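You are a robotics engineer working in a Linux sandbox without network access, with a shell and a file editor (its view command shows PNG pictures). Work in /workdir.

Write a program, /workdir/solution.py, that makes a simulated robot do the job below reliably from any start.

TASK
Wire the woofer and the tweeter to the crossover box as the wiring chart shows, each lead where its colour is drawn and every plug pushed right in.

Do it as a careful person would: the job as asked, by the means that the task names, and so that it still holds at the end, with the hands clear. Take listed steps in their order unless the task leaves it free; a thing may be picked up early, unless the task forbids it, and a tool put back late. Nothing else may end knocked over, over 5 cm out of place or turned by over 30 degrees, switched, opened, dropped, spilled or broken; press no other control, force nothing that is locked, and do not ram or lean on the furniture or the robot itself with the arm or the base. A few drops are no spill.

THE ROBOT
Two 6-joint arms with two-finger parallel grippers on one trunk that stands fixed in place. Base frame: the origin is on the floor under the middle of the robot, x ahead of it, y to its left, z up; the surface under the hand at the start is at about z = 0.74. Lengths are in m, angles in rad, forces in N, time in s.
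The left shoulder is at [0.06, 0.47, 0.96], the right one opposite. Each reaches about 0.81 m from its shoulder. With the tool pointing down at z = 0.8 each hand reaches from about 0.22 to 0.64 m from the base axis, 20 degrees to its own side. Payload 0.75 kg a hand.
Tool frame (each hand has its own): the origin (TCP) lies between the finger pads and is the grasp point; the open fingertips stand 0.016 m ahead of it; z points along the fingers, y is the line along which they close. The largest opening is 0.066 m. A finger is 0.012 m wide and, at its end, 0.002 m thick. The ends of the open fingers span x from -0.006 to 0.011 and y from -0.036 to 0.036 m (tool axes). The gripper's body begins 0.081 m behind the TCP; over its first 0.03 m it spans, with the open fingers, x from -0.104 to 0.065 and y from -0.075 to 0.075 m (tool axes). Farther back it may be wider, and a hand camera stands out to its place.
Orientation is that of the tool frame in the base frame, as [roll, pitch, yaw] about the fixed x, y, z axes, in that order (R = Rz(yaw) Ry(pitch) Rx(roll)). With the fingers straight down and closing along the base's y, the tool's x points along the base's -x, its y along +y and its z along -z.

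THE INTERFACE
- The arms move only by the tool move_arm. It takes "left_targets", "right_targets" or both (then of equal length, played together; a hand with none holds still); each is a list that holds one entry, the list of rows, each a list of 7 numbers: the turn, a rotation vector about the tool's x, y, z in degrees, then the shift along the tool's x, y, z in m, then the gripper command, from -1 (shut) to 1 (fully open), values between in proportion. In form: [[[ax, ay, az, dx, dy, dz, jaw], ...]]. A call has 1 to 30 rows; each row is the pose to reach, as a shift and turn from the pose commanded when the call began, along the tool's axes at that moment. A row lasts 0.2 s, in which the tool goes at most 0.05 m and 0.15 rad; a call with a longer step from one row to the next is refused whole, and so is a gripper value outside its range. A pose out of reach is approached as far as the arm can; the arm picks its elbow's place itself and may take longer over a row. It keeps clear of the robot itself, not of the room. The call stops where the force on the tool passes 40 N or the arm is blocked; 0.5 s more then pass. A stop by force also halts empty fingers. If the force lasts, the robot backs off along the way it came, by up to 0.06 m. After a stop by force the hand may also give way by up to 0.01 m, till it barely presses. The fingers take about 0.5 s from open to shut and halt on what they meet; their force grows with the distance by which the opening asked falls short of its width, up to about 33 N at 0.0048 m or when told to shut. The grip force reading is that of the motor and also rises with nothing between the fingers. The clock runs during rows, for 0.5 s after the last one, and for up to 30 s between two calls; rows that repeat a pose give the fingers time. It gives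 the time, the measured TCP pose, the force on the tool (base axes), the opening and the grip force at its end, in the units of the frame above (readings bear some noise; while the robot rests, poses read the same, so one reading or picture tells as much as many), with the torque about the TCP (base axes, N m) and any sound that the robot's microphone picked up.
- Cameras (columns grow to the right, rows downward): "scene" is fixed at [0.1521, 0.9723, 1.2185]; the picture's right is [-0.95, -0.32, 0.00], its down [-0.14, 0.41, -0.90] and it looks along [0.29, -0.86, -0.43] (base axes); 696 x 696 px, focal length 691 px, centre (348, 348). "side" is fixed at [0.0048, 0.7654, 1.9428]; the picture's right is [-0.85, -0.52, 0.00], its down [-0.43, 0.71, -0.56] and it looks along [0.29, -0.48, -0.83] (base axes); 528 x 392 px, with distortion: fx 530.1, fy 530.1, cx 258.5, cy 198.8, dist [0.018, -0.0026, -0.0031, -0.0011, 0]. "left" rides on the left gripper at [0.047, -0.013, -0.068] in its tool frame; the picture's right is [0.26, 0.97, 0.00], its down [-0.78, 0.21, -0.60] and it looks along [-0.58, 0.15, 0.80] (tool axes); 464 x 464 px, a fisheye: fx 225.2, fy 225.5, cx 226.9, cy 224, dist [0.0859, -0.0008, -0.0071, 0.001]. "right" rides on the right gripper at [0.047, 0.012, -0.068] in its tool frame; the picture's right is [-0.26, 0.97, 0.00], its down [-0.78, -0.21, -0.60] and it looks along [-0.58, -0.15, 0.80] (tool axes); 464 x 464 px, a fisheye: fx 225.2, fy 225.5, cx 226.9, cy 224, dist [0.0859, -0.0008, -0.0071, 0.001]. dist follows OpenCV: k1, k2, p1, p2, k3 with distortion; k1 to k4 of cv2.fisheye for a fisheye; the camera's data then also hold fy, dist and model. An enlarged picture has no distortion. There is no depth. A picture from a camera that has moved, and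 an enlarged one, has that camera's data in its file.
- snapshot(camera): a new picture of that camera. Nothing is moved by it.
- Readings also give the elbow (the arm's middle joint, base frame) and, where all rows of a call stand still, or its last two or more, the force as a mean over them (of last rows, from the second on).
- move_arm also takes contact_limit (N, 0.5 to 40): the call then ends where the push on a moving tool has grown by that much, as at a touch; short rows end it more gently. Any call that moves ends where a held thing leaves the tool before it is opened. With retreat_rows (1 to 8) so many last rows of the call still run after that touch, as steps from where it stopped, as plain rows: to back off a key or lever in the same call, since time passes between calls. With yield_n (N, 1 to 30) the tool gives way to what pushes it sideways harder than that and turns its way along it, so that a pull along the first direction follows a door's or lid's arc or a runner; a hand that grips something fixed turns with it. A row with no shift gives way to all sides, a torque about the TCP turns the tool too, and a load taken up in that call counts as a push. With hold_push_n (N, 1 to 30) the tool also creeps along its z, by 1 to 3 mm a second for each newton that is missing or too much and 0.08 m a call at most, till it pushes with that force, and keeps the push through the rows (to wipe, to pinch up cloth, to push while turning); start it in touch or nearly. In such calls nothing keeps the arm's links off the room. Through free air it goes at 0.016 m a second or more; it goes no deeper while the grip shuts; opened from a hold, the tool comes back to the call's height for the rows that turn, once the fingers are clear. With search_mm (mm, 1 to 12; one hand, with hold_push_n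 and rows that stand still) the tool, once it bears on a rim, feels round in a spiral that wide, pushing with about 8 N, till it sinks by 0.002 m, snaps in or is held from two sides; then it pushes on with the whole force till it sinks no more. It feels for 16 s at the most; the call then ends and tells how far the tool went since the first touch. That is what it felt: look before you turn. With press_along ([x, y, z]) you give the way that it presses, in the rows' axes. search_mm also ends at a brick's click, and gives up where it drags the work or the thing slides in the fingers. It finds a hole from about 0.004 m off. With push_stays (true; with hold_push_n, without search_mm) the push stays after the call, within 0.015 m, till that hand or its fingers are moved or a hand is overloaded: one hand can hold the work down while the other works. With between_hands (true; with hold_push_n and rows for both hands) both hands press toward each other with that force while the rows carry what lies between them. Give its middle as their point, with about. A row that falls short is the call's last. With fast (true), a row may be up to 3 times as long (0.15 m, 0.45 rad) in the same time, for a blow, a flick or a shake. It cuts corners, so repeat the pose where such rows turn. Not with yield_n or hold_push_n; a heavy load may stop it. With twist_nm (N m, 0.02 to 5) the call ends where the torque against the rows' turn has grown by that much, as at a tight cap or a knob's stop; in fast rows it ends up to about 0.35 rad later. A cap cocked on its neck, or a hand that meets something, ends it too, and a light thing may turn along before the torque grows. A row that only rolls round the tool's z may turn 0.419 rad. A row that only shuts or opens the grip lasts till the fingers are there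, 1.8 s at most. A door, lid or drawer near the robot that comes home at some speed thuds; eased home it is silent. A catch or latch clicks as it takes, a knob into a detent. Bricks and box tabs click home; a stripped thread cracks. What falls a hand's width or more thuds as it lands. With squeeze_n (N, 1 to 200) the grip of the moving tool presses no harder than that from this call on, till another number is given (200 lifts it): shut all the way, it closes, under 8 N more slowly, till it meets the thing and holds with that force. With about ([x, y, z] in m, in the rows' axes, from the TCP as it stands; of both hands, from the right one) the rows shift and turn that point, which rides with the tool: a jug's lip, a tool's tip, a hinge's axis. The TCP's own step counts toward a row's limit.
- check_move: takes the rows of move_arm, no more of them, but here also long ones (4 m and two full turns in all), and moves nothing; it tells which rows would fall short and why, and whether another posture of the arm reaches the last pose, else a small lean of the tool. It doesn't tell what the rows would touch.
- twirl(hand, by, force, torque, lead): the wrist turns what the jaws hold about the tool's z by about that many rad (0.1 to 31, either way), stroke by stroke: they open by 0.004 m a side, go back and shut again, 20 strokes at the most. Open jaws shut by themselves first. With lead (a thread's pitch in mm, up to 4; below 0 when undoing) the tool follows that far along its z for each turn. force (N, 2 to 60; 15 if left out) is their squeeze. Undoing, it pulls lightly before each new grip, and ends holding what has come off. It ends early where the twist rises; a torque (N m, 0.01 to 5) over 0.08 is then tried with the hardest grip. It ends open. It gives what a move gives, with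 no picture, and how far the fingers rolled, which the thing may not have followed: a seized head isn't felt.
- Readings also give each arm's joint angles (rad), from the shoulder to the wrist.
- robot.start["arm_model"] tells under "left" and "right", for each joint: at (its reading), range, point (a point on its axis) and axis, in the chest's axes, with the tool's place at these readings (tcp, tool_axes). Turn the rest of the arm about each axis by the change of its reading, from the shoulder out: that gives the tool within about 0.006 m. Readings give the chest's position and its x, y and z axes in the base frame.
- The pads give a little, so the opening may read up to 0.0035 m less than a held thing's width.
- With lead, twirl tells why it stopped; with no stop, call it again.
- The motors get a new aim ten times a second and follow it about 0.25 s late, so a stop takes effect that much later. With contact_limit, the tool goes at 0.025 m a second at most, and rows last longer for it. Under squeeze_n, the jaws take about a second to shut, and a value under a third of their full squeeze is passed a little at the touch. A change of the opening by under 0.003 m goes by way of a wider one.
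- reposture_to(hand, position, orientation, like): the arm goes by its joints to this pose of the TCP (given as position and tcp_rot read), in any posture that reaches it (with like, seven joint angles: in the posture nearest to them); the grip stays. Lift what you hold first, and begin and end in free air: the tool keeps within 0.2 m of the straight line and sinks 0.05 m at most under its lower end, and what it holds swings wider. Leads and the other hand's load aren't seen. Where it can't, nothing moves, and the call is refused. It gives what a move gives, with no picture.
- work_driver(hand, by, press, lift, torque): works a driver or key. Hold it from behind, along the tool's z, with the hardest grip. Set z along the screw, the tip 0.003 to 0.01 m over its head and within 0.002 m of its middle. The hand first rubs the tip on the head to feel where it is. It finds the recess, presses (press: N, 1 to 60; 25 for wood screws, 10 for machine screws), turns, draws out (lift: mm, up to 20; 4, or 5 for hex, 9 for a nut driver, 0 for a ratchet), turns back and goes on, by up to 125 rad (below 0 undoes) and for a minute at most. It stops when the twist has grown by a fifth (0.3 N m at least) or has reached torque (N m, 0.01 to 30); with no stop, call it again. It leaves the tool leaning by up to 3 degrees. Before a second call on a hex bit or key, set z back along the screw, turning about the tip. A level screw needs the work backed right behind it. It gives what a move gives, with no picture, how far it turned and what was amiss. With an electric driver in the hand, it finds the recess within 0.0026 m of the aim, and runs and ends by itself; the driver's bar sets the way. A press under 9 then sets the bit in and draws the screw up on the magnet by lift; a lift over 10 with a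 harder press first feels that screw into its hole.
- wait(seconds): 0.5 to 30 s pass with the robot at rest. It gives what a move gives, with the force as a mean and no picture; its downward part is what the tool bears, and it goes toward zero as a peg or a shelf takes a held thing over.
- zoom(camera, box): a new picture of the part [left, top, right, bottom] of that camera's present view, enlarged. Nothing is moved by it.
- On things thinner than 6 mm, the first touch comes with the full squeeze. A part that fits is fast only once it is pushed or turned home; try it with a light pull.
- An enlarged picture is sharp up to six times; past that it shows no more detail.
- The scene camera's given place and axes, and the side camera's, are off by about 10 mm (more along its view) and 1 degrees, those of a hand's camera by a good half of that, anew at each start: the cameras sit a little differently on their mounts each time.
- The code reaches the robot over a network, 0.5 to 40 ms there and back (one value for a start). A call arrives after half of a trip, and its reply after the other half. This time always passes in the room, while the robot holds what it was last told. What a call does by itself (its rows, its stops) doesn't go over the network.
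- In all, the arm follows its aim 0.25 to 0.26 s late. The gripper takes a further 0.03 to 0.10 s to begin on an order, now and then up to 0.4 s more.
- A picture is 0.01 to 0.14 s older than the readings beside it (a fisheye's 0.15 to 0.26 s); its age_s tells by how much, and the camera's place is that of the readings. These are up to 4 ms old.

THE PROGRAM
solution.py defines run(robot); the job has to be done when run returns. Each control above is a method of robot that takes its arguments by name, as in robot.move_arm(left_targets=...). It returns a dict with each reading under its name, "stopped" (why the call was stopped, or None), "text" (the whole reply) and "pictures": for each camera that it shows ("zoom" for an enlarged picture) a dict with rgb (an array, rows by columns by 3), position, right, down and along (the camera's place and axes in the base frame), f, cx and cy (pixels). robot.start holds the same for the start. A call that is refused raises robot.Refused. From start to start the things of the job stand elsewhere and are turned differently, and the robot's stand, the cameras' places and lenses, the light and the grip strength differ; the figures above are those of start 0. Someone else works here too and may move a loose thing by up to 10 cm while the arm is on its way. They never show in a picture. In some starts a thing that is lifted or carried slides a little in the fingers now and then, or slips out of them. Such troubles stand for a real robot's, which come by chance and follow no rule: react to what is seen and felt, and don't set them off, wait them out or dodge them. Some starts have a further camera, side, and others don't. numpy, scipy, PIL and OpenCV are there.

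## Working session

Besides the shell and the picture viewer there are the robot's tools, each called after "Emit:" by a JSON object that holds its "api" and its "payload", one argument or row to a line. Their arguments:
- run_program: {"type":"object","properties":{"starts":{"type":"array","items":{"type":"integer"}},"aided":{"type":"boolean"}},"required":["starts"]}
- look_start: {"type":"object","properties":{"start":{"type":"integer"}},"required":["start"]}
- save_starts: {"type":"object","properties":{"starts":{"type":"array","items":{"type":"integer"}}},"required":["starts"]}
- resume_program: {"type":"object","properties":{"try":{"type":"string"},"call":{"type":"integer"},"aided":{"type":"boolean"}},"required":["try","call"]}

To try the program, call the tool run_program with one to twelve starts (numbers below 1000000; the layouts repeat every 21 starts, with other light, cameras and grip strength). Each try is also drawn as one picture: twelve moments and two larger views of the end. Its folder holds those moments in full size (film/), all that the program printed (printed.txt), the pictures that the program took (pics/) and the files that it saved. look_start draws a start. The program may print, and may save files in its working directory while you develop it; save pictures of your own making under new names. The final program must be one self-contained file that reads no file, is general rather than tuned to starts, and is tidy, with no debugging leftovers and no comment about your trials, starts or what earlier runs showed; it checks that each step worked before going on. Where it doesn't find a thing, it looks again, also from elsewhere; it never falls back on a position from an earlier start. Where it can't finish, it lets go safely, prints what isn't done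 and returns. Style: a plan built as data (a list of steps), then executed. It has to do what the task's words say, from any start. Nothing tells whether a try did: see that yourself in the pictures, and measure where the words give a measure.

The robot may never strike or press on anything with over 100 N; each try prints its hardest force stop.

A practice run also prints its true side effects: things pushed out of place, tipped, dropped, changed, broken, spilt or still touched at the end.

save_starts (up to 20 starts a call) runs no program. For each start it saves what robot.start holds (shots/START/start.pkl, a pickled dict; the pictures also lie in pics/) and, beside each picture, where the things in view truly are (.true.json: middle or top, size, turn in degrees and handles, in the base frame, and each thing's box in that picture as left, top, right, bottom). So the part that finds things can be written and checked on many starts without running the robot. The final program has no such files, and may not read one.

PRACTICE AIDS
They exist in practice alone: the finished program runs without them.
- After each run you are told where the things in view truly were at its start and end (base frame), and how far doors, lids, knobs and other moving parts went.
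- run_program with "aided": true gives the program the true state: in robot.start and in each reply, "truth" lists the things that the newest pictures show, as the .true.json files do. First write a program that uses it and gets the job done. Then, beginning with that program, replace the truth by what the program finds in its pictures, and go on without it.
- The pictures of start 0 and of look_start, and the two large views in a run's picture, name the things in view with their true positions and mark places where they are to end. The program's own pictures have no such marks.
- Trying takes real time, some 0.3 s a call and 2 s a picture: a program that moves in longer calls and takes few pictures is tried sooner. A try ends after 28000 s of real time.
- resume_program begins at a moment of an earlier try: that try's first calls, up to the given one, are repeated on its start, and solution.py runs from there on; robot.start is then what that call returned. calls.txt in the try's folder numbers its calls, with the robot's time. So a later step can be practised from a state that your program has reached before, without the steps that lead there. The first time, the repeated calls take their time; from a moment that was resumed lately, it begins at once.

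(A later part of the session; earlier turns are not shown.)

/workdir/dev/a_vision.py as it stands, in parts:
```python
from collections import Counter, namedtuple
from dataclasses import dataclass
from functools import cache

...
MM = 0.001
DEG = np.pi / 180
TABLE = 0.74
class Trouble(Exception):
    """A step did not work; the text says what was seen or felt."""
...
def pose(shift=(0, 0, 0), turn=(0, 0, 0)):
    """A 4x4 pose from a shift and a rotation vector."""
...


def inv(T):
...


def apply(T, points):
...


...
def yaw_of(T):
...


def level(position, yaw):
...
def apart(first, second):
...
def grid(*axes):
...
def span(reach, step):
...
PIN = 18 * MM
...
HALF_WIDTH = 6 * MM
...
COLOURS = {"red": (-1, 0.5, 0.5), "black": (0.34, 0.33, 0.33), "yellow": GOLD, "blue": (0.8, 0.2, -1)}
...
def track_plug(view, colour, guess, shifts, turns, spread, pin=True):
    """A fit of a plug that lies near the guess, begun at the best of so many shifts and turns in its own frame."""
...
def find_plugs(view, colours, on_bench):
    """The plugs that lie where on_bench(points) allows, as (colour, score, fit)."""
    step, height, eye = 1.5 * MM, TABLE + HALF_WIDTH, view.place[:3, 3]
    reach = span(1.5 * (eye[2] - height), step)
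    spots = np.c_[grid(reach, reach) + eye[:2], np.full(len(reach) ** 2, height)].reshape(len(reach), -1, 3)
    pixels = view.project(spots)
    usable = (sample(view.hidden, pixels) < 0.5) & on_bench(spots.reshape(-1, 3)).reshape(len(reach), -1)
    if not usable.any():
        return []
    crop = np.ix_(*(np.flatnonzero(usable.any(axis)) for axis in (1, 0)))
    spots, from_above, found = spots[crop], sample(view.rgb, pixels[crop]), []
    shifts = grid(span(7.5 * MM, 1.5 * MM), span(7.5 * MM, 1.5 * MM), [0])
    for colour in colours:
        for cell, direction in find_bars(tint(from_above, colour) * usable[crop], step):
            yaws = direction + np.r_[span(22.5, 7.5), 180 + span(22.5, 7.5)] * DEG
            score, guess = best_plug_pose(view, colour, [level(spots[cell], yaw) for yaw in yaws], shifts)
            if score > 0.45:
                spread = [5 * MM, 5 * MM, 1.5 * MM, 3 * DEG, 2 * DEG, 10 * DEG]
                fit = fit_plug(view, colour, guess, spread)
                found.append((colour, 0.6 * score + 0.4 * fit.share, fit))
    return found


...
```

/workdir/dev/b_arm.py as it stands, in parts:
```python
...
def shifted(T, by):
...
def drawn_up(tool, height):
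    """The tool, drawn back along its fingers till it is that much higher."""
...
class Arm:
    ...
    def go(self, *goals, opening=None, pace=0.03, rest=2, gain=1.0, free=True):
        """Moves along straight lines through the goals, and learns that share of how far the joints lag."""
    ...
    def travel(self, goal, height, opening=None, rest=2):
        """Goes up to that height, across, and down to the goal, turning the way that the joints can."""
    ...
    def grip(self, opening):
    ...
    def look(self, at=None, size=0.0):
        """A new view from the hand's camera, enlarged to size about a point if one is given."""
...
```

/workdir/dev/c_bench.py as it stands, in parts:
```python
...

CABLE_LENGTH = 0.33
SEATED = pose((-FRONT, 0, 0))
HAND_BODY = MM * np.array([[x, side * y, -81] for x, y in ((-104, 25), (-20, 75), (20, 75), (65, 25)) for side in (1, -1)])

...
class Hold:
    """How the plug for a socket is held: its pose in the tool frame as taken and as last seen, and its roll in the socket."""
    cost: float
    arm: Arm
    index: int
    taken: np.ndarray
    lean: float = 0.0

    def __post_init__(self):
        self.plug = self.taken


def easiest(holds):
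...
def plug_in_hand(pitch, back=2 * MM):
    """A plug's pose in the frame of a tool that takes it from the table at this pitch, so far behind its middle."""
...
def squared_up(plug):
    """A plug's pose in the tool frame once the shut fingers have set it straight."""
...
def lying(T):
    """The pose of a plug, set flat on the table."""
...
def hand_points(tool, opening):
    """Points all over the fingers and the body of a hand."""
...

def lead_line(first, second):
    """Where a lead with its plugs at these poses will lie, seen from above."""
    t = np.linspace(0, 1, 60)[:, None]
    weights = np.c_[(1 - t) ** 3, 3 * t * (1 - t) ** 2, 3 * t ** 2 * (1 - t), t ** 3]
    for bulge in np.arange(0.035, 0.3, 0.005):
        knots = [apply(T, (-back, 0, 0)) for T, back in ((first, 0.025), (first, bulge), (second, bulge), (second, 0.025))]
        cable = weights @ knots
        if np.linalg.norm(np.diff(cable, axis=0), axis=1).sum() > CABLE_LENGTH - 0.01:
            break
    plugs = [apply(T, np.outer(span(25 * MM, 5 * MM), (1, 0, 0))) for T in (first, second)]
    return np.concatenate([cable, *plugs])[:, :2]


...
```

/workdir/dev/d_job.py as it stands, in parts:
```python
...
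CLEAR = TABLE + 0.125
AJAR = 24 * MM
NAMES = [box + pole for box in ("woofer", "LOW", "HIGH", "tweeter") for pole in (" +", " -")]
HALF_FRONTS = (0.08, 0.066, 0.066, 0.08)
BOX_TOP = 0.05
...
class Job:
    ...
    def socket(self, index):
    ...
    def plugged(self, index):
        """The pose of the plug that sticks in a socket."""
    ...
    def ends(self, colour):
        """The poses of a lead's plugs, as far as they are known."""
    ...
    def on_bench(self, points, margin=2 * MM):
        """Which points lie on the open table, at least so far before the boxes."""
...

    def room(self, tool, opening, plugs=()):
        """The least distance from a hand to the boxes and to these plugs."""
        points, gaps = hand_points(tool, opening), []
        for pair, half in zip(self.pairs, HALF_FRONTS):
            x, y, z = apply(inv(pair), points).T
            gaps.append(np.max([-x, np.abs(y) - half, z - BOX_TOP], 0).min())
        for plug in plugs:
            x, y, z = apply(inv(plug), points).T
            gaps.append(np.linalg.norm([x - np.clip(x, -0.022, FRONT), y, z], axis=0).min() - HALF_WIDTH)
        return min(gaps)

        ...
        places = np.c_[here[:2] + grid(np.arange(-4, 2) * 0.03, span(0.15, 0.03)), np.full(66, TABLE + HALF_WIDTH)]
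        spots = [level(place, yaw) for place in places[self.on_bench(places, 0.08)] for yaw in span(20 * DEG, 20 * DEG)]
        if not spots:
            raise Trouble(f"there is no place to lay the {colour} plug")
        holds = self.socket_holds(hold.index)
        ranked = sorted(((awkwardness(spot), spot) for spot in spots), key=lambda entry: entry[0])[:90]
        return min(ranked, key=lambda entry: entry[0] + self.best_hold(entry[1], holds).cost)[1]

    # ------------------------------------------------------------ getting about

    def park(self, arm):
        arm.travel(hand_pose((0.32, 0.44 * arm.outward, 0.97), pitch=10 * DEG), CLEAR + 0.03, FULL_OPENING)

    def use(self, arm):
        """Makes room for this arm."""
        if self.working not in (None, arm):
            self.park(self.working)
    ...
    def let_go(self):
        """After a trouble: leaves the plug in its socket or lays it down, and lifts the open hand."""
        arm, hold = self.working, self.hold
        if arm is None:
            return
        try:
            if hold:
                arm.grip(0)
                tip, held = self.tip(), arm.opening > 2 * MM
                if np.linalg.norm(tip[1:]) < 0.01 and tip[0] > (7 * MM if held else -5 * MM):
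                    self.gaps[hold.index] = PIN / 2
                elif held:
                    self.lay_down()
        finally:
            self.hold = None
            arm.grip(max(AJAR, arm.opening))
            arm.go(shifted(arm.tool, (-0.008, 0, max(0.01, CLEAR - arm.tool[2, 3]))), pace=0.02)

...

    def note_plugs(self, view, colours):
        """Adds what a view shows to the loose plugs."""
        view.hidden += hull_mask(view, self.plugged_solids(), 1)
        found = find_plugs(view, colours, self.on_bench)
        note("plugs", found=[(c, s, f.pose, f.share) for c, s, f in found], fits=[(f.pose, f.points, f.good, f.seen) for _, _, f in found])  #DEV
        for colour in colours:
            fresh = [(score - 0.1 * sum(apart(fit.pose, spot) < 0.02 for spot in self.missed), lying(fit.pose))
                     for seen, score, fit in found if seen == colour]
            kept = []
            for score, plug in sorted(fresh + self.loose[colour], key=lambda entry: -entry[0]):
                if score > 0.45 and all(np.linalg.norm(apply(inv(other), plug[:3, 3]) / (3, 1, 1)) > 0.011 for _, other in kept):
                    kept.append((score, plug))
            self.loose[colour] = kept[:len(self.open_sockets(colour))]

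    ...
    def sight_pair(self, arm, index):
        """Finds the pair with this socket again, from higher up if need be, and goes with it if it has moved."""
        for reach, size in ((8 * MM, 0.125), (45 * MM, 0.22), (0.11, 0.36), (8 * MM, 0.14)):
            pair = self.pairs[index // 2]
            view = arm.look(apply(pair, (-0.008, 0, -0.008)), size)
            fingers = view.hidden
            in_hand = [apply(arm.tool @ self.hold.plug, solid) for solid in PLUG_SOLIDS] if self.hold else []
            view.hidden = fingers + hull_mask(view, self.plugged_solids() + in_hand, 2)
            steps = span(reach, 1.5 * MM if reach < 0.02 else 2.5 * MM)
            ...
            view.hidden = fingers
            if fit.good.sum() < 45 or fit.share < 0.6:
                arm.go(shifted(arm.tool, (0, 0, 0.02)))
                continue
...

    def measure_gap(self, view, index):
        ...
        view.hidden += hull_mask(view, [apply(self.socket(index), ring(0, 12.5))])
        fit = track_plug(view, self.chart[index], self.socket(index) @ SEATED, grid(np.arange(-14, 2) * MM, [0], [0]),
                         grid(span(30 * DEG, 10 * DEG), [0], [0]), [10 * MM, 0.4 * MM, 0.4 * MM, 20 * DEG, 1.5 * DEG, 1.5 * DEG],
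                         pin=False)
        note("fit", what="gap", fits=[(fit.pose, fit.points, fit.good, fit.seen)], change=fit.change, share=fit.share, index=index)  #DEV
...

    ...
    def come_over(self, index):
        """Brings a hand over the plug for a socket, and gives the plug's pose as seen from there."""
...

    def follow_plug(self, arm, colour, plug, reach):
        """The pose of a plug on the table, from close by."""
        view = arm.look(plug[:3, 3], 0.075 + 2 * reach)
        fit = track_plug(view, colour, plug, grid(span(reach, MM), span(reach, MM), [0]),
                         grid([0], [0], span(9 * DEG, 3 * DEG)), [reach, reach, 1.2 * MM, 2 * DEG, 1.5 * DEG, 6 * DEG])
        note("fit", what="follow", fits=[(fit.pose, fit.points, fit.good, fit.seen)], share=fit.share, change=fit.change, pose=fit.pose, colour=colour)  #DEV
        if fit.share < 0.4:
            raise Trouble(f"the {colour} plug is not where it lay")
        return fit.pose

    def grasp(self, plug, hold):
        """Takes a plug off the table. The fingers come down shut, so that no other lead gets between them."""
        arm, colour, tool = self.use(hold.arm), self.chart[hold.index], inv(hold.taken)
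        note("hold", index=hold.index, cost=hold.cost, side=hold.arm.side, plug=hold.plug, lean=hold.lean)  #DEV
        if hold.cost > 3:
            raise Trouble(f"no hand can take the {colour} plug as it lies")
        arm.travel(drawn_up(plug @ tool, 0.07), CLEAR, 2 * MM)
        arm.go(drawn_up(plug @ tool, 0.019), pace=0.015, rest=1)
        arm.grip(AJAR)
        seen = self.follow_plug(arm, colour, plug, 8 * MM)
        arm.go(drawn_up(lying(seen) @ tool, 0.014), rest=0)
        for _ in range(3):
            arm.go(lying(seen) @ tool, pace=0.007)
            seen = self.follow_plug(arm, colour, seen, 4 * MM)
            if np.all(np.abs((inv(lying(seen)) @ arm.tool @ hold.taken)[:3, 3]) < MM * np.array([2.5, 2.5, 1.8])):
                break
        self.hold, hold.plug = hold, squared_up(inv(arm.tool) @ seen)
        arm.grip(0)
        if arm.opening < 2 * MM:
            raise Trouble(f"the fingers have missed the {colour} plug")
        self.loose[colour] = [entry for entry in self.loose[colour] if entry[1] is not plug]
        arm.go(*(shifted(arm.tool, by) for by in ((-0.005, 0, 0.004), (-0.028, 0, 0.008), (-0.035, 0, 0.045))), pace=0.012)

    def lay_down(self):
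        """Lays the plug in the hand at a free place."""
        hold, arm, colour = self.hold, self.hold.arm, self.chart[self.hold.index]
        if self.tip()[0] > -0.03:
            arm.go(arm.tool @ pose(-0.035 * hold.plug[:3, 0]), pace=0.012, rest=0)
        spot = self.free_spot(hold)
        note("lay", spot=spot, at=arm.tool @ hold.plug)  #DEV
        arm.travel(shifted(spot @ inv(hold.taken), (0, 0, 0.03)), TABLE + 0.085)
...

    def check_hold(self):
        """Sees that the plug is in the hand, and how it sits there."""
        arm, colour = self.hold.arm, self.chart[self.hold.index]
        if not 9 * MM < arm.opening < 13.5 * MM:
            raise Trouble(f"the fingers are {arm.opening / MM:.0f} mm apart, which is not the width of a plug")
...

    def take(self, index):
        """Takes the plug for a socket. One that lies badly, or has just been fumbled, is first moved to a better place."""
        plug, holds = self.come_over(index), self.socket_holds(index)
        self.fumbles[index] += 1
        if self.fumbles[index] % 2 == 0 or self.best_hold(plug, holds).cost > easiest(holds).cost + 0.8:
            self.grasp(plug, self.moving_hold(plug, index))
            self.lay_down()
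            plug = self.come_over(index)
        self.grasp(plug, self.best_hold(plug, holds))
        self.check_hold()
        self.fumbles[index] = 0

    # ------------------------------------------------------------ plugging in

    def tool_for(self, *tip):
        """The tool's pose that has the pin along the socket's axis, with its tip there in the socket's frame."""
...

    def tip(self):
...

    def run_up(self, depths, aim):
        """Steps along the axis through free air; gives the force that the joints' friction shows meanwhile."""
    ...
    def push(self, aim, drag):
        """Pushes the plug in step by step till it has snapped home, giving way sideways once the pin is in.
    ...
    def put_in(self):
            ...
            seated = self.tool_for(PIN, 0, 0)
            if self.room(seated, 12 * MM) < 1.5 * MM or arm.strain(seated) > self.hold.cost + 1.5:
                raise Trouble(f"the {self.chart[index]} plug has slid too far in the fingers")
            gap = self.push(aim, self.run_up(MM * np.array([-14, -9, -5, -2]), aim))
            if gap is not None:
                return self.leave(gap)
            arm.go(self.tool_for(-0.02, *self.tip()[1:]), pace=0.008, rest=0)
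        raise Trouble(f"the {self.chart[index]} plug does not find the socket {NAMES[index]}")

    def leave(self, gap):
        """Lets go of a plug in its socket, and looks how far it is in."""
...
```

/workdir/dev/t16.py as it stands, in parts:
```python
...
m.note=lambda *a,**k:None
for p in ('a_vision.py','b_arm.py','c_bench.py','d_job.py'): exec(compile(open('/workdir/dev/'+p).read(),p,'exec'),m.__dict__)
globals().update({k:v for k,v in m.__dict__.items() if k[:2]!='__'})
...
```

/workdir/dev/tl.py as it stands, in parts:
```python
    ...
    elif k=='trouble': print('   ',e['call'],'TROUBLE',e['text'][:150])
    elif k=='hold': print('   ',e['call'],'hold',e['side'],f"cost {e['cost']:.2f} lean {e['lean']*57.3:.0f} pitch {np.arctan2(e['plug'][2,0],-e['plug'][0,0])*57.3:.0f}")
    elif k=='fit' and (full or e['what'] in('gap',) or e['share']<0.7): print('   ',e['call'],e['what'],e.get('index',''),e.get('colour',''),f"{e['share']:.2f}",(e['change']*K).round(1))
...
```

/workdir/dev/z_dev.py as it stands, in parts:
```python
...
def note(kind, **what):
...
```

View /workdir/tmp/m.jpg

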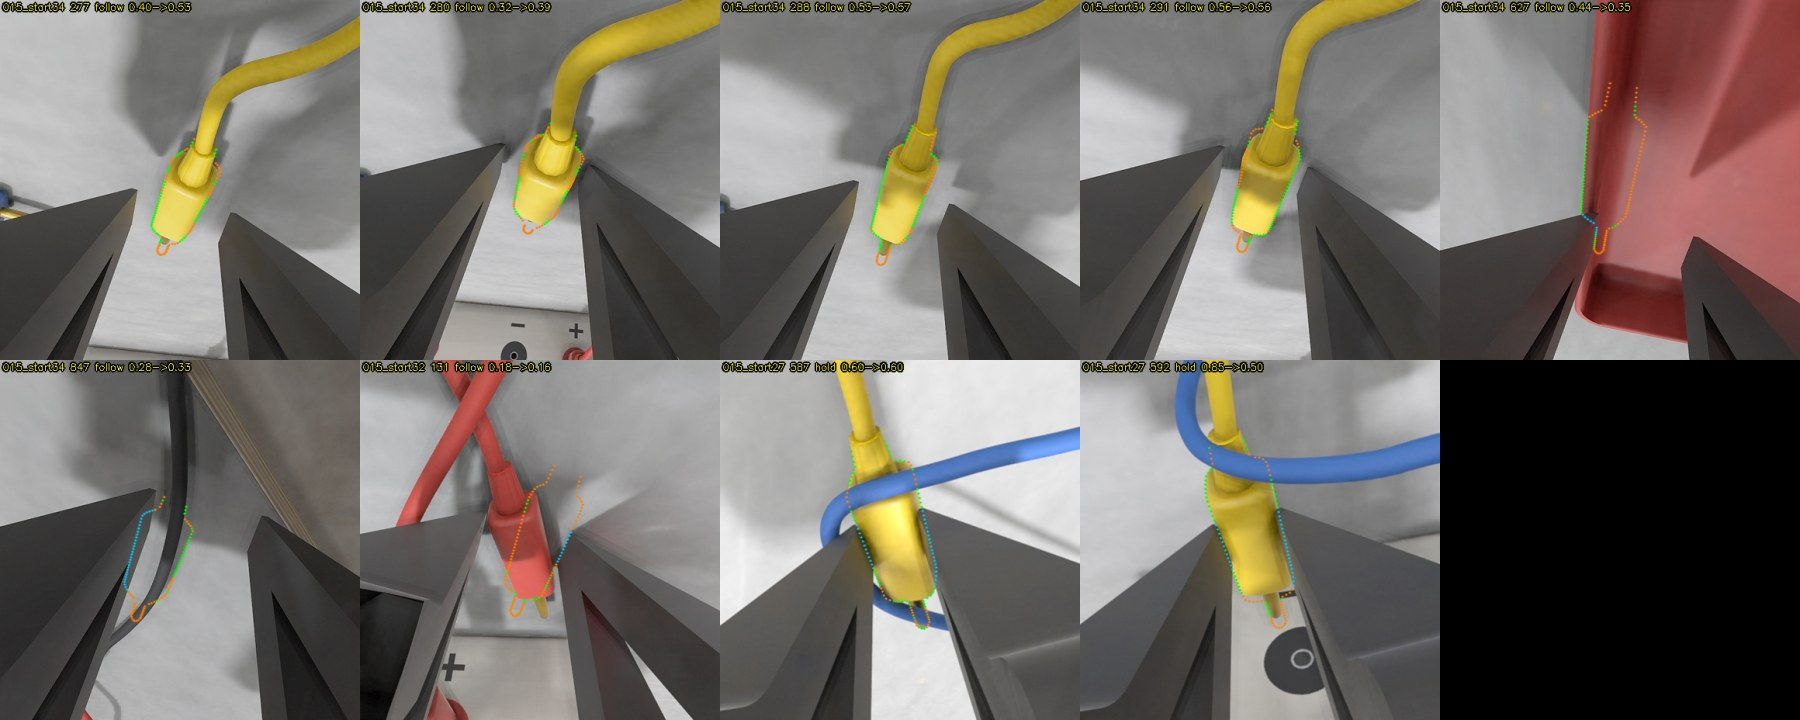

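```bash
cd /workdir/dev; python3 - <<'EOF'
s=open('c_bench.py').read()
s=s.replace('''CABLE_LENGTH = 0.33
''','''CABLE_LENGTH = 0.33
AJAR = 25 * MM
''')
s=s.replace('''    """How the plug for a socket is held: its pose in the tool frame as taken and as last seen, and its roll in the socket."""
    cost: float
    arm: Arm
    index: int
    taken: np.ndarray
    lean: float = 0.0

    def __post_init__(self):
        self.plug = self.taken
''','''    """How the plug for a socket is taken and held."""
    cost: float
    arm: Arm
    index: int
    taken: np.ndarray  # its pose in the tool frame as meant; plug is that as last seen
    lean: float = 0.0  # its roll in the socket
    skew: float = 0.0  # how far the shutting fingers turn it on the table
    opening: float = AJAR

    def __post_init__(self):
        self.plug = self.taken

    def tool_at(self, plug):
        return plug @ pose(turn=(0, 0, self.skew)) @ inv(self.taken)
''')
open('c_bench.py','w').write(s)

s=open('a_vision.py').read()
s=s.replace("from dataclasses import dataclass\n","from dataclasses import dataclass, replace\n")
open('a_vision.py','w').write(s)

s=open('d_job.py').read()
s=s.replace("AJAR = 24 * MM\n","")
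a=s.index("    def room(self, tool"); b=s.index("    # ------------------------------------------------------------ getting about")
s=s[:a]+'''    def room(self, points):
        """The least distance from these points to the boxes."""
        gaps = []
        for pair, half in zip(self.pairs, HALF_FRONTS):
            x, y, z = apply(inv(pair), points).T
            gaps.append(np.max([-x, np.abs(y) - half, z - BOX_TOP], 0).min())
        return min(gaps)

    # ------------------------------------------------------------ choosing holds and places

    def socket_holds(self, index):
        """For each arm and pitch, the easiest way to push a plug into a socket; the easier ones of these."""
        holds = []
        for arm in self.arms:
            for pitch in np.array([16, 21, 26, 31, 37]) * DEG:
                in_hand, choices = plug_in_hand(pitch), []
                for lean in np.array([0, 10, 20, 28]) * DEG * -arm.outward:
                    pushed = self.socket(index) @ pose((15 * MM, 0, 0), (lean, 0, 0)) @ SEATED @ inv(in_hand)
                    strain = max(arm.strain(shifted(pushed, by)) for by in ((0, 0, 0), (-0.03, 0, 0.075)))
                    choices.append(Hold(strain + 1.2 * pitch ** 2 + 2 * lean ** 2, arm, index, in_hand, lean))
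                holds.append(easiest(choices))
        return [hold for hold in holds if hold.cost < easiest(holds).cost + 0.9]

    def best_hold(self, plug, holds, skews=(-24, -12, 12, 24)):
        """Of these holds, the easiest when the plug has first to be taken from where it lies."""
        others = [other for colour in COLOURS for other in self.ends(colour) if 1e-6 < apart(other, plug) < 0.1]
        ways = [(0, AJAR, 0), (0, 17 * MM, 0.25)] + [(skew * DEG, AJAR, (skew / 45) ** 2) for skew in skews]
        choices = []
        for hold in holds:
            for skew, opening, cost in ways:
                choice = replace(hold, skew=skew, opening=opening)
                tool = choice.tool_at(plug)
                points = hand_points(tool, opening)
                choice.cost += cost + 2 * max(0, 1 - self.room(points) / (4 * MM)) ** 2
                choice.cost += 0.3 * np.clip(1 - room_by_plugs(points, others) / (3 * MM), 0, 2) ** 2
                if not choices or choice.cost < easiest(choices).cost:
                    choice.cost += 0.7 * max(hold.arm.strain(drawn_up(tool, height)) for height in (0, 0.08)) ** 1.5
                    choices.append(choice)
        return easiest(choices)

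    def moving_hold(self, plug, index):
        """A hold on the barrel, the sleeve, the pin or the cable by which to move a plug; each time another one."""
        holds = {}
        for back in np.array([2, 10, 20, -22, 34]) * MM:
            choices = [Hold(pitch ** 2, arm, index, plug_in_hand(pitch, back))
                       for arm in self.arms for pitch in np.array([3, 16, 26, 37]) * DEG]
            holds[back] = self.best_hold(plug, choices, skews=(-24, 24) * int(back == 2 * MM))
        back = min(holds, key=lambda back: holds[back].cost + 15 * abs(back) + 0.7 * self.grips_tried[index, back])
        self.grips_tried[index, back] += 1
        return holds[back]

    def free_spot(self, hold):
        """A place before the boxes to lay the plug in the hand, clear of the other leads and handy for its socket."""
        colour, here = self.chart[hold.index], (hold.arm.tool @ hold.plug)[:3, 3]
        lines = [lead_line(*self.ends(other)) for other in COLOURS if other != colour and len(self.ends(other)) == 2]
        side = 1 if hold.index == self.chart.index(colour) else -1

        def awkwardness(spot):
            cost = 2 * np.linalg.norm(spot[:2, 3] - here[:2]) + 2 * apart(spot, self.socket(hold.index))
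            cost += sum(0.6 * np.exp(-(np.linalg.norm(line - spot[:2, 3], axis=1).min() / 0.025) ** 2) for line in lines)
            for twin in self.ends(colour):
                cost += 30 * (max(0, apart(spot, twin) - 0.25) + max(0, 0.04 - side * (spot[1, 3] - twin[1, 3])))
            return cost + hold.arm.strain(shifted(spot @ inv(hold.taken), (0, 0, 0.06)))

        places = grid(self.socket(hold.index)[0, 3] + np.arange(-8, 0) * 0.022, here[1] + span(0.18, 0.03), [TABLE + HALF_WIDTH])
        places = places[self.on_bench(places, 0.065) & ~self.on_bench(places, 0.125)]
        spots = sorted((level(place, yaw) for place in places for yaw in span(20 * DEG, 20 * DEG)), key=awkwardness)[:40]
        if not spots:
            return lying(hold.arm.tool @ hold.taken)
        holds = self.socket_holds(hold.index)
        return min(spots, key=lambda spot: awkwardness(spot) + self.best_hold(spot, holds, skews=()).cost)

'''+s[b:]

s=s.replace('''                tip, held = self.tip(), arm.opening > 2 * MM
                if np.linalg.norm(tip[1:]) < 0.01 and tip[0] > (7 * MM if held else -5 * MM):
                    self.gaps[hold.index] = PIN / 2
                elif held:
                    self.lay_down()
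''','''                if arm.opening > 2 * MM and not (hold.index in self.gaps and self.tip()[0] > 7 * MM):
                    self.gaps.pop(hold.index, None)
                    self.lay_down()
''')

s=s.replace('''        for colour in colours:
            fresh = [(score - 0.1 * sum(apart(fit.pose, spot) < 0.02 for spot in self.missed), lying(fit.pose))
                     for seen, score, fit in found if seen == colour]
''','''        for colour in colours:
            fresh = [(score - self.doubt(colour, fit.pose), lying(fit.pose)) for seen, score, fit in found if seen == colour]
''')
s=s.replace('''    def note_plugs(self, view, colours):''','''    def doubt(self, colour, plug):
        """What speaks against a plug there: it was missed there before, or is far from the boxes or from its lead."""
        aside = not self.pairs[3][1, 3] - 0.15 < plug[1, 3] < self.pairs[0][1, 3] + 0.15
        too_far = any(apart(plug, self.plugged(index)) > CABLE_LENGTH + 0.06 for index in self.gaps if self.chart[index] == colour)
        return 0.1 * sum(apart(plug, spot) < 0.02 for spot in self.missed) + 0.2 * aside + too_far

    def note_plugs(self, view, colours):''')

s=s.replace("if fit.good.sum() < 45 or fit.share < 0.6:","if fit.share < 0.6 or fit.good.sum() < (45 if fit.share < 0.85 or reach > 0.02 else 22):")

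s=s.replace('''        fit = track_plug(view, self.chart[index], self.socket(index) @ SEATED, grid(np.arange(-14, 2) * MM, [0], [0]),
                         grid(span(30 * DEG, 10 * DEG), [0], [0]), [10 * MM, 0.4 * MM, 0.4 * MM, 20 * DEG, 1.5 * DEG, 1.5 * DEG],
                         pin=False)''','''        fit = track_plug(view, self.chart[index], self.socket(index) @ SEATED, grid(np.arange(-14, 2) * MM, [0], [0]),
                         [(0, 0, 0)], [10 * MM, 0.4 * MM, 0.4 * MM, 10 * DEG, 1.5 * DEG, 1.5 * DEG], pin=False)''')

a=s.index("    def follow_plug("); b=s.index("    def lay_down(")
s=s[:a]+'''    def follow_plug(self, arm, colour, plug, reach):
        """The pose of a plug on the table, from close by. It may lie tilted, or have been turned by the fingers."""
        view = arm.look(plug[:3, 3], 0.075 + 2 * reach)
        fit = track_plug(view, colour, plug, grid(span(reach, MM), span(reach, MM), [0]),
                         grid([0], [0], span(9 * DEG, 3 * DEG)), [reach, reach, 1.2 * MM, 3 * DEG, 1.5 * DEG, 6 * DEG])
        if fit.share < 0.75:
            wide = track_plug(view, colour, lying(plug), grid(span(12 * MM, 1.5 * MM), span(12 * MM, 1.5 * MM), [0, 4 * MM]),
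                              grid([0], span(14 * DEG, 7 * DEG), span(30 * DEG, 5 * DEG)),
                              [12 * MM, 12 * MM, 3 * MM, 3 * DEG, 10 * DEG, 20 * DEG])
            fit = wide if wide.share > fit.share + 0.08 else fit
        note("fit", what="follow", fits=[(fit.pose, fit.points, fit.good, fit.seen)], share=fit.share, change=fit.change, pose=fit.pose, colour=colour)  #DEV
        if fit.share < 0.5:
            raise Trouble(f"the {colour} plug is not where it lay")
        return fit.pose

    def grasp(self, plug, hold):
        """Takes a plug off the table. The fingers come down shut, so that no other lead gets between them."""
        arm, colour = self.use(hold.arm), self.chart[hold.index]
        note("hold", index=hold.index, cost=hold.cost, side=hold.arm.side, plug=hold.plug, lean=hold.lean, skew=hold.skew, opening=hold.opening, at=plug)  #DEV
        if hold.cost > 4:
            raise Trouble(f"no hand can take the {colour} plug as it lies")
        arm.travel(drawn_up(hold.tool_at(plug), 0.07), CLEAR, 2 * MM)
        arm.go(drawn_up(hold.tool_at(plug), 0.019), pace=0.015, rest=1)
        arm.grip(hold.opening)
        seen = self.follow_plug(arm, colour, plug, 8 * MM)
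        arm.go(drawn_up(hold.tool_at(lying(seen)), 0.014), rest=2 * (hold.opening < AJAR))
        for _ in range(3):
            tool = hold.tool_at(lying(seen))
            if abs(yaw_of(inv(plug) @ seen)) > 12 * DEG and self.room(hand_points(tool, hold.opening)) < 0:
                raise Trouble(f"the {colour} plug has been turned")
            arm.go(tool, pace=0.007)
            seen = self.follow_plug(arm, colour, seen, 4 * MM)
            miss = (inv(lying(seen)) @ arm.tool @ hold.taken)[:3, 3]
            if np.all(np.abs(miss) < MM * np.array([2.5, 2.5, 1.8])):
                break
        self.hold, hold.plug = hold, squared_up(inv(arm.tool) @ seen)
        arm.grip(0)
        if arm.opening < 2 * MM:
            raise Trouble(f"the fingers have missed the {colour} plug")
        self.loose[colour] = [entry for entry in self.loose[colour] if entry[1] is not plug]
        back = np.clip(plug[0, 3] - self.socket(hold.index)[0, 3] + 0.2, 0, 0.035)
        arm.go(*(shifted(arm.tool, (-share * back, 0, up)) for share, up in ((0.15, 0.004), (0.8, 0.008), (1, 0.045))), pace=0.012)

'''+s[b:]

s=s.replace("if not 9 * MM < arm.opening < 13.5 * MM:","if not 9 * MM < arm.opening < 14.5 * MM:")

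a=s.index("    def take(self, index):"); b=s.index("    # ------------------------------------------------------------ plugging in")
s=s[:a]+'''    def take(self, index):
        """Takes the plug for a socket. One that lies badly, or has just been fumbled, is first moved to a better place."""
        plug, holds = self.come_over(index), self.socket_holds(index)
        self.fumbles[index] += 1
        for moves in range(2):
            fumbled = moves == 0 and self.fumbles[index] % 2 == 0
            if fumbled or self.best_hold(plug, holds).cost > easiest(holds).cost + 1.5 + moves:
                self.grasp(plug, self.moving_hold(plug, index))
                self.lay_down()
                plug = self.come_over(index)
        self.grasp(plug, self.best_hold(plug, holds))
        self.check_hold()
        self.fumbles[index] = 0

'''+s[b:]

s=s.replace('''            if self.room(seated, 12 * MM) < 1.5 * MM or arm.strain(seated) > self.hold.cost + 1.5:
                raise Trouble(f"the {self.chart[index]} plug has slid too far in the fingers")
            gap = self.push(aim, self.run_up(MM * np.array([-14, -9, -5, -2]), aim))
            if gap is not None:
                return self.leave(gap)
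            arm.go(self.tool_for(-0.02, *self.tip()[1:]), pace=0.008, rest=0)
''','''            if self.room(hand_points(seated, 12 * MM)) < 1.5 * MM or arm.strain(seated) > self.hold.cost + 1:
                raise Trouble(f"the {self.chart[index]} plug has slid too far in the fingers")
            drag = self.run_up(MM * np.array([-14, -9, -5, -2]), aim)
            self.gaps[index] = PIN / 2
            gap = self.push(aim, drag)
            if gap is not None:
                return self.leave(gap)
            arm.go(self.tool_for(-0.02, *self.tip()[1:]), pace=0.008, rest=0)
            del self.gaps[index]
''')
open('d_job.py','w').write(s)

s=open('c_bench.py').read()
s=s.replace('''def lead_line(first, second):''','''def room_by_plugs(points, plugs):
    """The least distance from these points to the barrels of these plugs."""
    gaps = [1.0]
    for plug in plugs:
        x, y, z = apply(inv(plug), points).T
        gaps.append(np.linalg.norm([x - np.clip(x, -0.016, 0.011), y, z], axis=0).min() - HALF_WIDTH)
    return min(gaps)


def lead_line(first, second):''')
open('c_bench.py','w').write(s)

s=open('tl.py').read()
s=s.replace('''pitch {np.arctan2(e['plug'][2,0],-e['plug'][0,0])*57.3:.0f}")''','''pitch {np.arctan2(e['plug'][2,0],-e['plug'][0,0])*57.3:.0f}",*([f"skew {e['skew']*57.3:.0f} op {e['opening']*1000:.0f} at",(e['at'][:2,3]*1000).round(),round(np.arctan2(e['at'][1,0],e['at'][0,0])*57.3)] if 'skew' in e else []))''')
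open('tl.py','w').write(s)
EOF
cat t16.py; cat build.sh
```

```text
"""reach and order on the layouts"""
from lay import *
from types import SimpleNamespace as S
import time, types
m=types.ModuleType('sol'); sys.modules['sol']=m
m.note=lambda *a,**k:None
for p in ('a_vision.py','b_arm.py','c_bench.py','d_job.py'): exec(compile(open('/workdir/dev/'+p).read(),p,'exec'),m.__dict__)
globals().update({k:v for k,v in m.__dict__.items() if k[:2]!='__'})
for k in range(21):
    try: pairs,loose,leads,box,T=layout(k)
    except KeyError: continue
    job=Job(S(start=pickle.load(open(f'/workdir/shots/{k}/start.pkl','rb'))))
    job.pairs=pairs; job.chart=('red','black','red','black','yellow','blue','blue','yellow')
    job.loose={c:[(1,p@pose((-.015,0,0))) for p in v] for c,v in loose.items()}
    if any(len(v)!=2 for v in loose.values()): print(k,'incomplete'); continue
    order=[s.arguments[0] for s in job.wiring_steps()]
    out=''; more=''
    for i in order:
        p=job.plug_for(i); holds=job.socket_holds(i); h=job.best_hold(p,holds)
        out+=f" {i}:{h.arm.side[0]}{np.arctan2(h.plug[2,0],-h.plug[0,0])/DEG:.0f}/{abs(h.lean)/DEG:.0f}({h.cost:.1f}/{easiest(holds).cost:.1f})"
        if h.cost>easiest(holds).cost+0.8:
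            t=time.time(); mh=job.moving_hold(p,i); mh.arm.read=mh.arm.posture(p@inv(mh.taken))
            job.loose[job.chart[i]]=[e for e in job.loose[job.chart[i]] if e[1] is not p]
            s=job.free_spot(mh); h=job.best_hold(s,holds)
            more+=f"\n      move {i} by {mh.arm.side} ({mh.cost:.1f}) {dict(job.grips_tried)} {p[:2,3]} {yaw_of(p)/DEG:.0f} -> {s[:2,3]} {yaw_of(s)/DEG:.0f} then {h.arm.side} {h.cost:.1f}  {time.time()-t:.1f}s"
        job.loose[job.chart[i]]=[e for e in job.loose[job.chart[i]] if e[1] is not p]
        job.gaps[i]=0
    print(k,out+more)
#!/bin/bash
cd /workdir/dev; cat "$@" z_dev.py > ../solution.py; python3 -c "import ast;ast.parse(open('../solution.py').read())"
```

```bash
cd /workdir/dev; sed -i 's/easiest(holds).cost+0.8/easiest(holds).cost+1.5/; s#{abs(h.lean)/DEG:.0f}(#{abs(h.lean)/DEG:.0f}/{h.skew/DEG:.0f}{"n" if h.opening<AJAR else ""}(#' t16.py; time python3 t16.py
```

```text
0  0:l16/0/12(0.2/0.1) 1:l16/0/0(0.1/0.1) 3:l16/0/0(0.1/0.1) 2:l16/0/0(0.1/0.1) 4:l16/0/0(0.1/0.1) 6:r16/0/0(0.1/0.1) 7:r26/0/12(0.3/0.1) 5:l26/0/-24(0.6/0.2)
1  0:l16/0/0(0.1/0.1) 2:l16/0/0(0.1/0.1) 1:l16/0/0(0.1/0.1) 3:l16/10/0(0.2/0.2) 4:r16/0/0(0.1/0.1) 5:r16/0/-12(0.2/0.1) 6:r16/0/-12(0.4/0.1) 7:r16/0/0(0.1/0.1)
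2  0:l16/0/0(0.1/0.1) 3:l16/0/0(0.1/0.1) 1:l16/0/0(0.1/0.1) 2:l16/0/0(0.1/0.1) 4:l21/10/0(0.2/0.2) 6:r21/10/0(0.3/0.3) 7:r26/0/24(0.7/0.2) 5:l37/10/-12(0.9/0.5)
3  0:l16/0/0(0.1/0.1) 2:l21/10/0(0.3/0.3) 3:r21/10/0(0.2/0.2) 1:l16/0/0(0.1/0.1) 4:r16/0/0(0.1/0.1) 5:r16/0/0(0.1/0.1) 6:r16/0/0(0.2/0.1) 7:r16/0/0(0.1/0.1)
4  0:l16/0/0(0.1/0.1) 3:l16/10/0(0.2/0.2) 1:l16/0/0(0.1/0.1) 2:l16/0/0(0.1/0.1) 4:r21/10/0(0.3/0.3) 6:r16/0/0(0.2/0.1) 5:r16/10/0(0.2/0.2) 7:r16/0/0(0.1/0.1)
5  0:l16/0/12(0.4/0.1) 1:l16/0/0(0.1/0.1) 3:l16/10/0(0.2/0.2) 2:l16/0/12(0.2/0.1) 4:r16/0/0(0.1/0.1) 5:r16/0/0(0.3/0.1) 6:r16/0/12(0.2/0.1) 7:r16/0/0(0.1/0.1)
6  0:l16/0/0(0.1/0.1) 1:l16/0/0(0.1/0.1) 2:l16/0/0(0.1/0.1) 3:l16/0/0(0.1/0.1) 4:l21/10/0(0.2/0.2) 6:r21/10/0(0.2/0.2) 5:l37/10/-24(1.8/0.5) 7:r21/0/0(0.2/0.1)
7  0:l16/0/-12(0.3/0.1) 1:l16/0/0(0.1/0.1) 3:l16/0/0(0.1/0.1) 2:l16/0/-12(0.4/0.1) 4:l21/10/0(0.2/0.2) 5:r21/20/0(0.4/0.4) 7:r16/0/0(0.1/0.1) 6:r16/0/0(0.1/0.1)
8  0:l16/0/-12(0.4/0.1) 3:l16/0/0(0.1/0.1) 1:l16/0/0(0.1/0.1) 2:l26/0/-12(0.5/0.1) 4:l16/0/0(0.1/0.1) 6:r16/0/0(0.1/0.1) 5:l26/0/0(0.3/0.2) 7:r16/0/0(0.1/0.1)
9  0:l16/0/0(0.1/0.1) 2:l31/20/0(0.7/0.7) 3:r31/20/0(0.7/0.7) 1:l16/0/-12(0.2/0.1) 4:r21/10/0(0.2/0.2) 6:r16/0/0(0.1/0.1) 7:r16/0/0(0.1/0.1) 5:r16/0/0(0.1/0.1)
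11  0:l16/0/0(0.1/0.1) 1:l16/0/0(0.1/0.1) 2:l16/0/0(0.2/0.1) 3:l16/10/0(0.2/0.2) 4:r16/20/0(0.3/0.3) 6:r16/0/-12(0.3/0.1) 7:r16/0/0(0.1/0.1) 5:r16/10/0(0.2/0.2)
12  0:l16/0/12(0.4/0.1) 1:l16/0/0(0.1/0.1) 3:l16/10/0(0.2/0.2) 2:l16/0/12(0.2/0.1) 4:r16/0/0(0.1/0.1) 6:r16/0/0(0.1/0.1) 7:r16/0/0(0.1/0.1) 5:r16/0/0(0.1/0.1)
13  0:l16/0/0(0.1/0.1) 1:l16/0/0(0.1/0.1) 2:l16/0/0(0.1/0.1) 3:l16/10/0(0.2/0.2) 6:r16/0/0(0.1/0.1) 4:r21/10/0(0.3/0.3) 7:r16/0/0(0.1/0.1) 5:r16/10/0(0.2/0.2)
14  1:l16/0/0(0.1/0.1) 0:l16/0/-12(0.4/0.1) 3:l16/10/0(0.2/0.2) 2:l16/0/12(0.3/0.1) 6:r16/10/0(0.2/0.2) 7:r16/0/0(0.1/0.1) 5:r31/28/0(1.1/1.0) 4:l21/20/0(0.5/0.5)
15  0:l16/0/0(0.1/0.1) 1:l16/0/0(0.1/0.1) 2:l21/10/0(0.2/0.2) 3:r21/10/0(0.3/0.3) 4:r16/0/0(0.1/0.1) 6:r16/0/12(0.3/0.1) 5:r16/0/-12(0.3/0.1) 7:r16/0/0(0.1/0.1)
16  0:l16/0/0(0.1/0.1) 3:r21/10/0(0.3/0.3) 2:l21/10/0(0.3/0.3) 1:l16/0/0(0.1/0.1) 4:r16/0/0(0.1/0.1) 6:r16/0/12(0.3/0.1) 5:r16/0/-12(0.4/0.1) 7:r16/0/0(0.1/0.1)
17  0:l16/0/0(0.1/0.1) 3:l16/10/0(0.2/0.2) 2:l16/0/0(0.1/0.1) 1:l16/0/0(0.1/0.1) 4:r21/20/0(0.5/0.5) 6:r16/0/0(0.1/0.1) 5:r16/10/0(0.2/0.2) 7:r16/0/0(0.1/0.1)
18  0:l16/0/12(0.2/0.1) 1:l16/0/0(0.1/0.1) 2:l16/0/0(0.1/0.1) 3:l16/0/0(0.1/0.1) 4:l21/10/0(0.2/0.2) 6:r16/0/0(0.1/0.1) 5:r21/20/0(0.4/0.4) 7:r16/0/0(0.1/0.1)
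19  0:l16/0/0(0.1/0.1) 3:l21/10/0(0.2/0.2) 2:l16/0/0(0.1/0.1) 1:l16/0/0(0.1/0.1) 4:r16/10/0(0.2/0.2) 6:r16/0/0(0.1/0.1) 5:r16/0/0(0.1/0.1) 7:r16/0/0(0.1/0.1)
20  0:l16/0/0(0.1/0.1) 1:l16/0/0(0.1/0.1) 3:l16/10/0(0.2/0.2) 2:l16/0/0(0.1/0.1) 4:r16/0/0(0.1/0.1) 6:r16/0/0(0.1/0.1) 7:r16/0/0(0.1/0.1) 5:r16/0/0(0.1/0.1)
real	1m16.558s
user	1m13.697s
sys	0m0.412s
```

```bash
cd /workdir/dev; ./build.sh a_vision.py b_arm.py c_bench.py d_job.py; python3 -m pyflakes ../solution.py 2>&1 | head
```

```text
python3.13: No module named pyflakes
```

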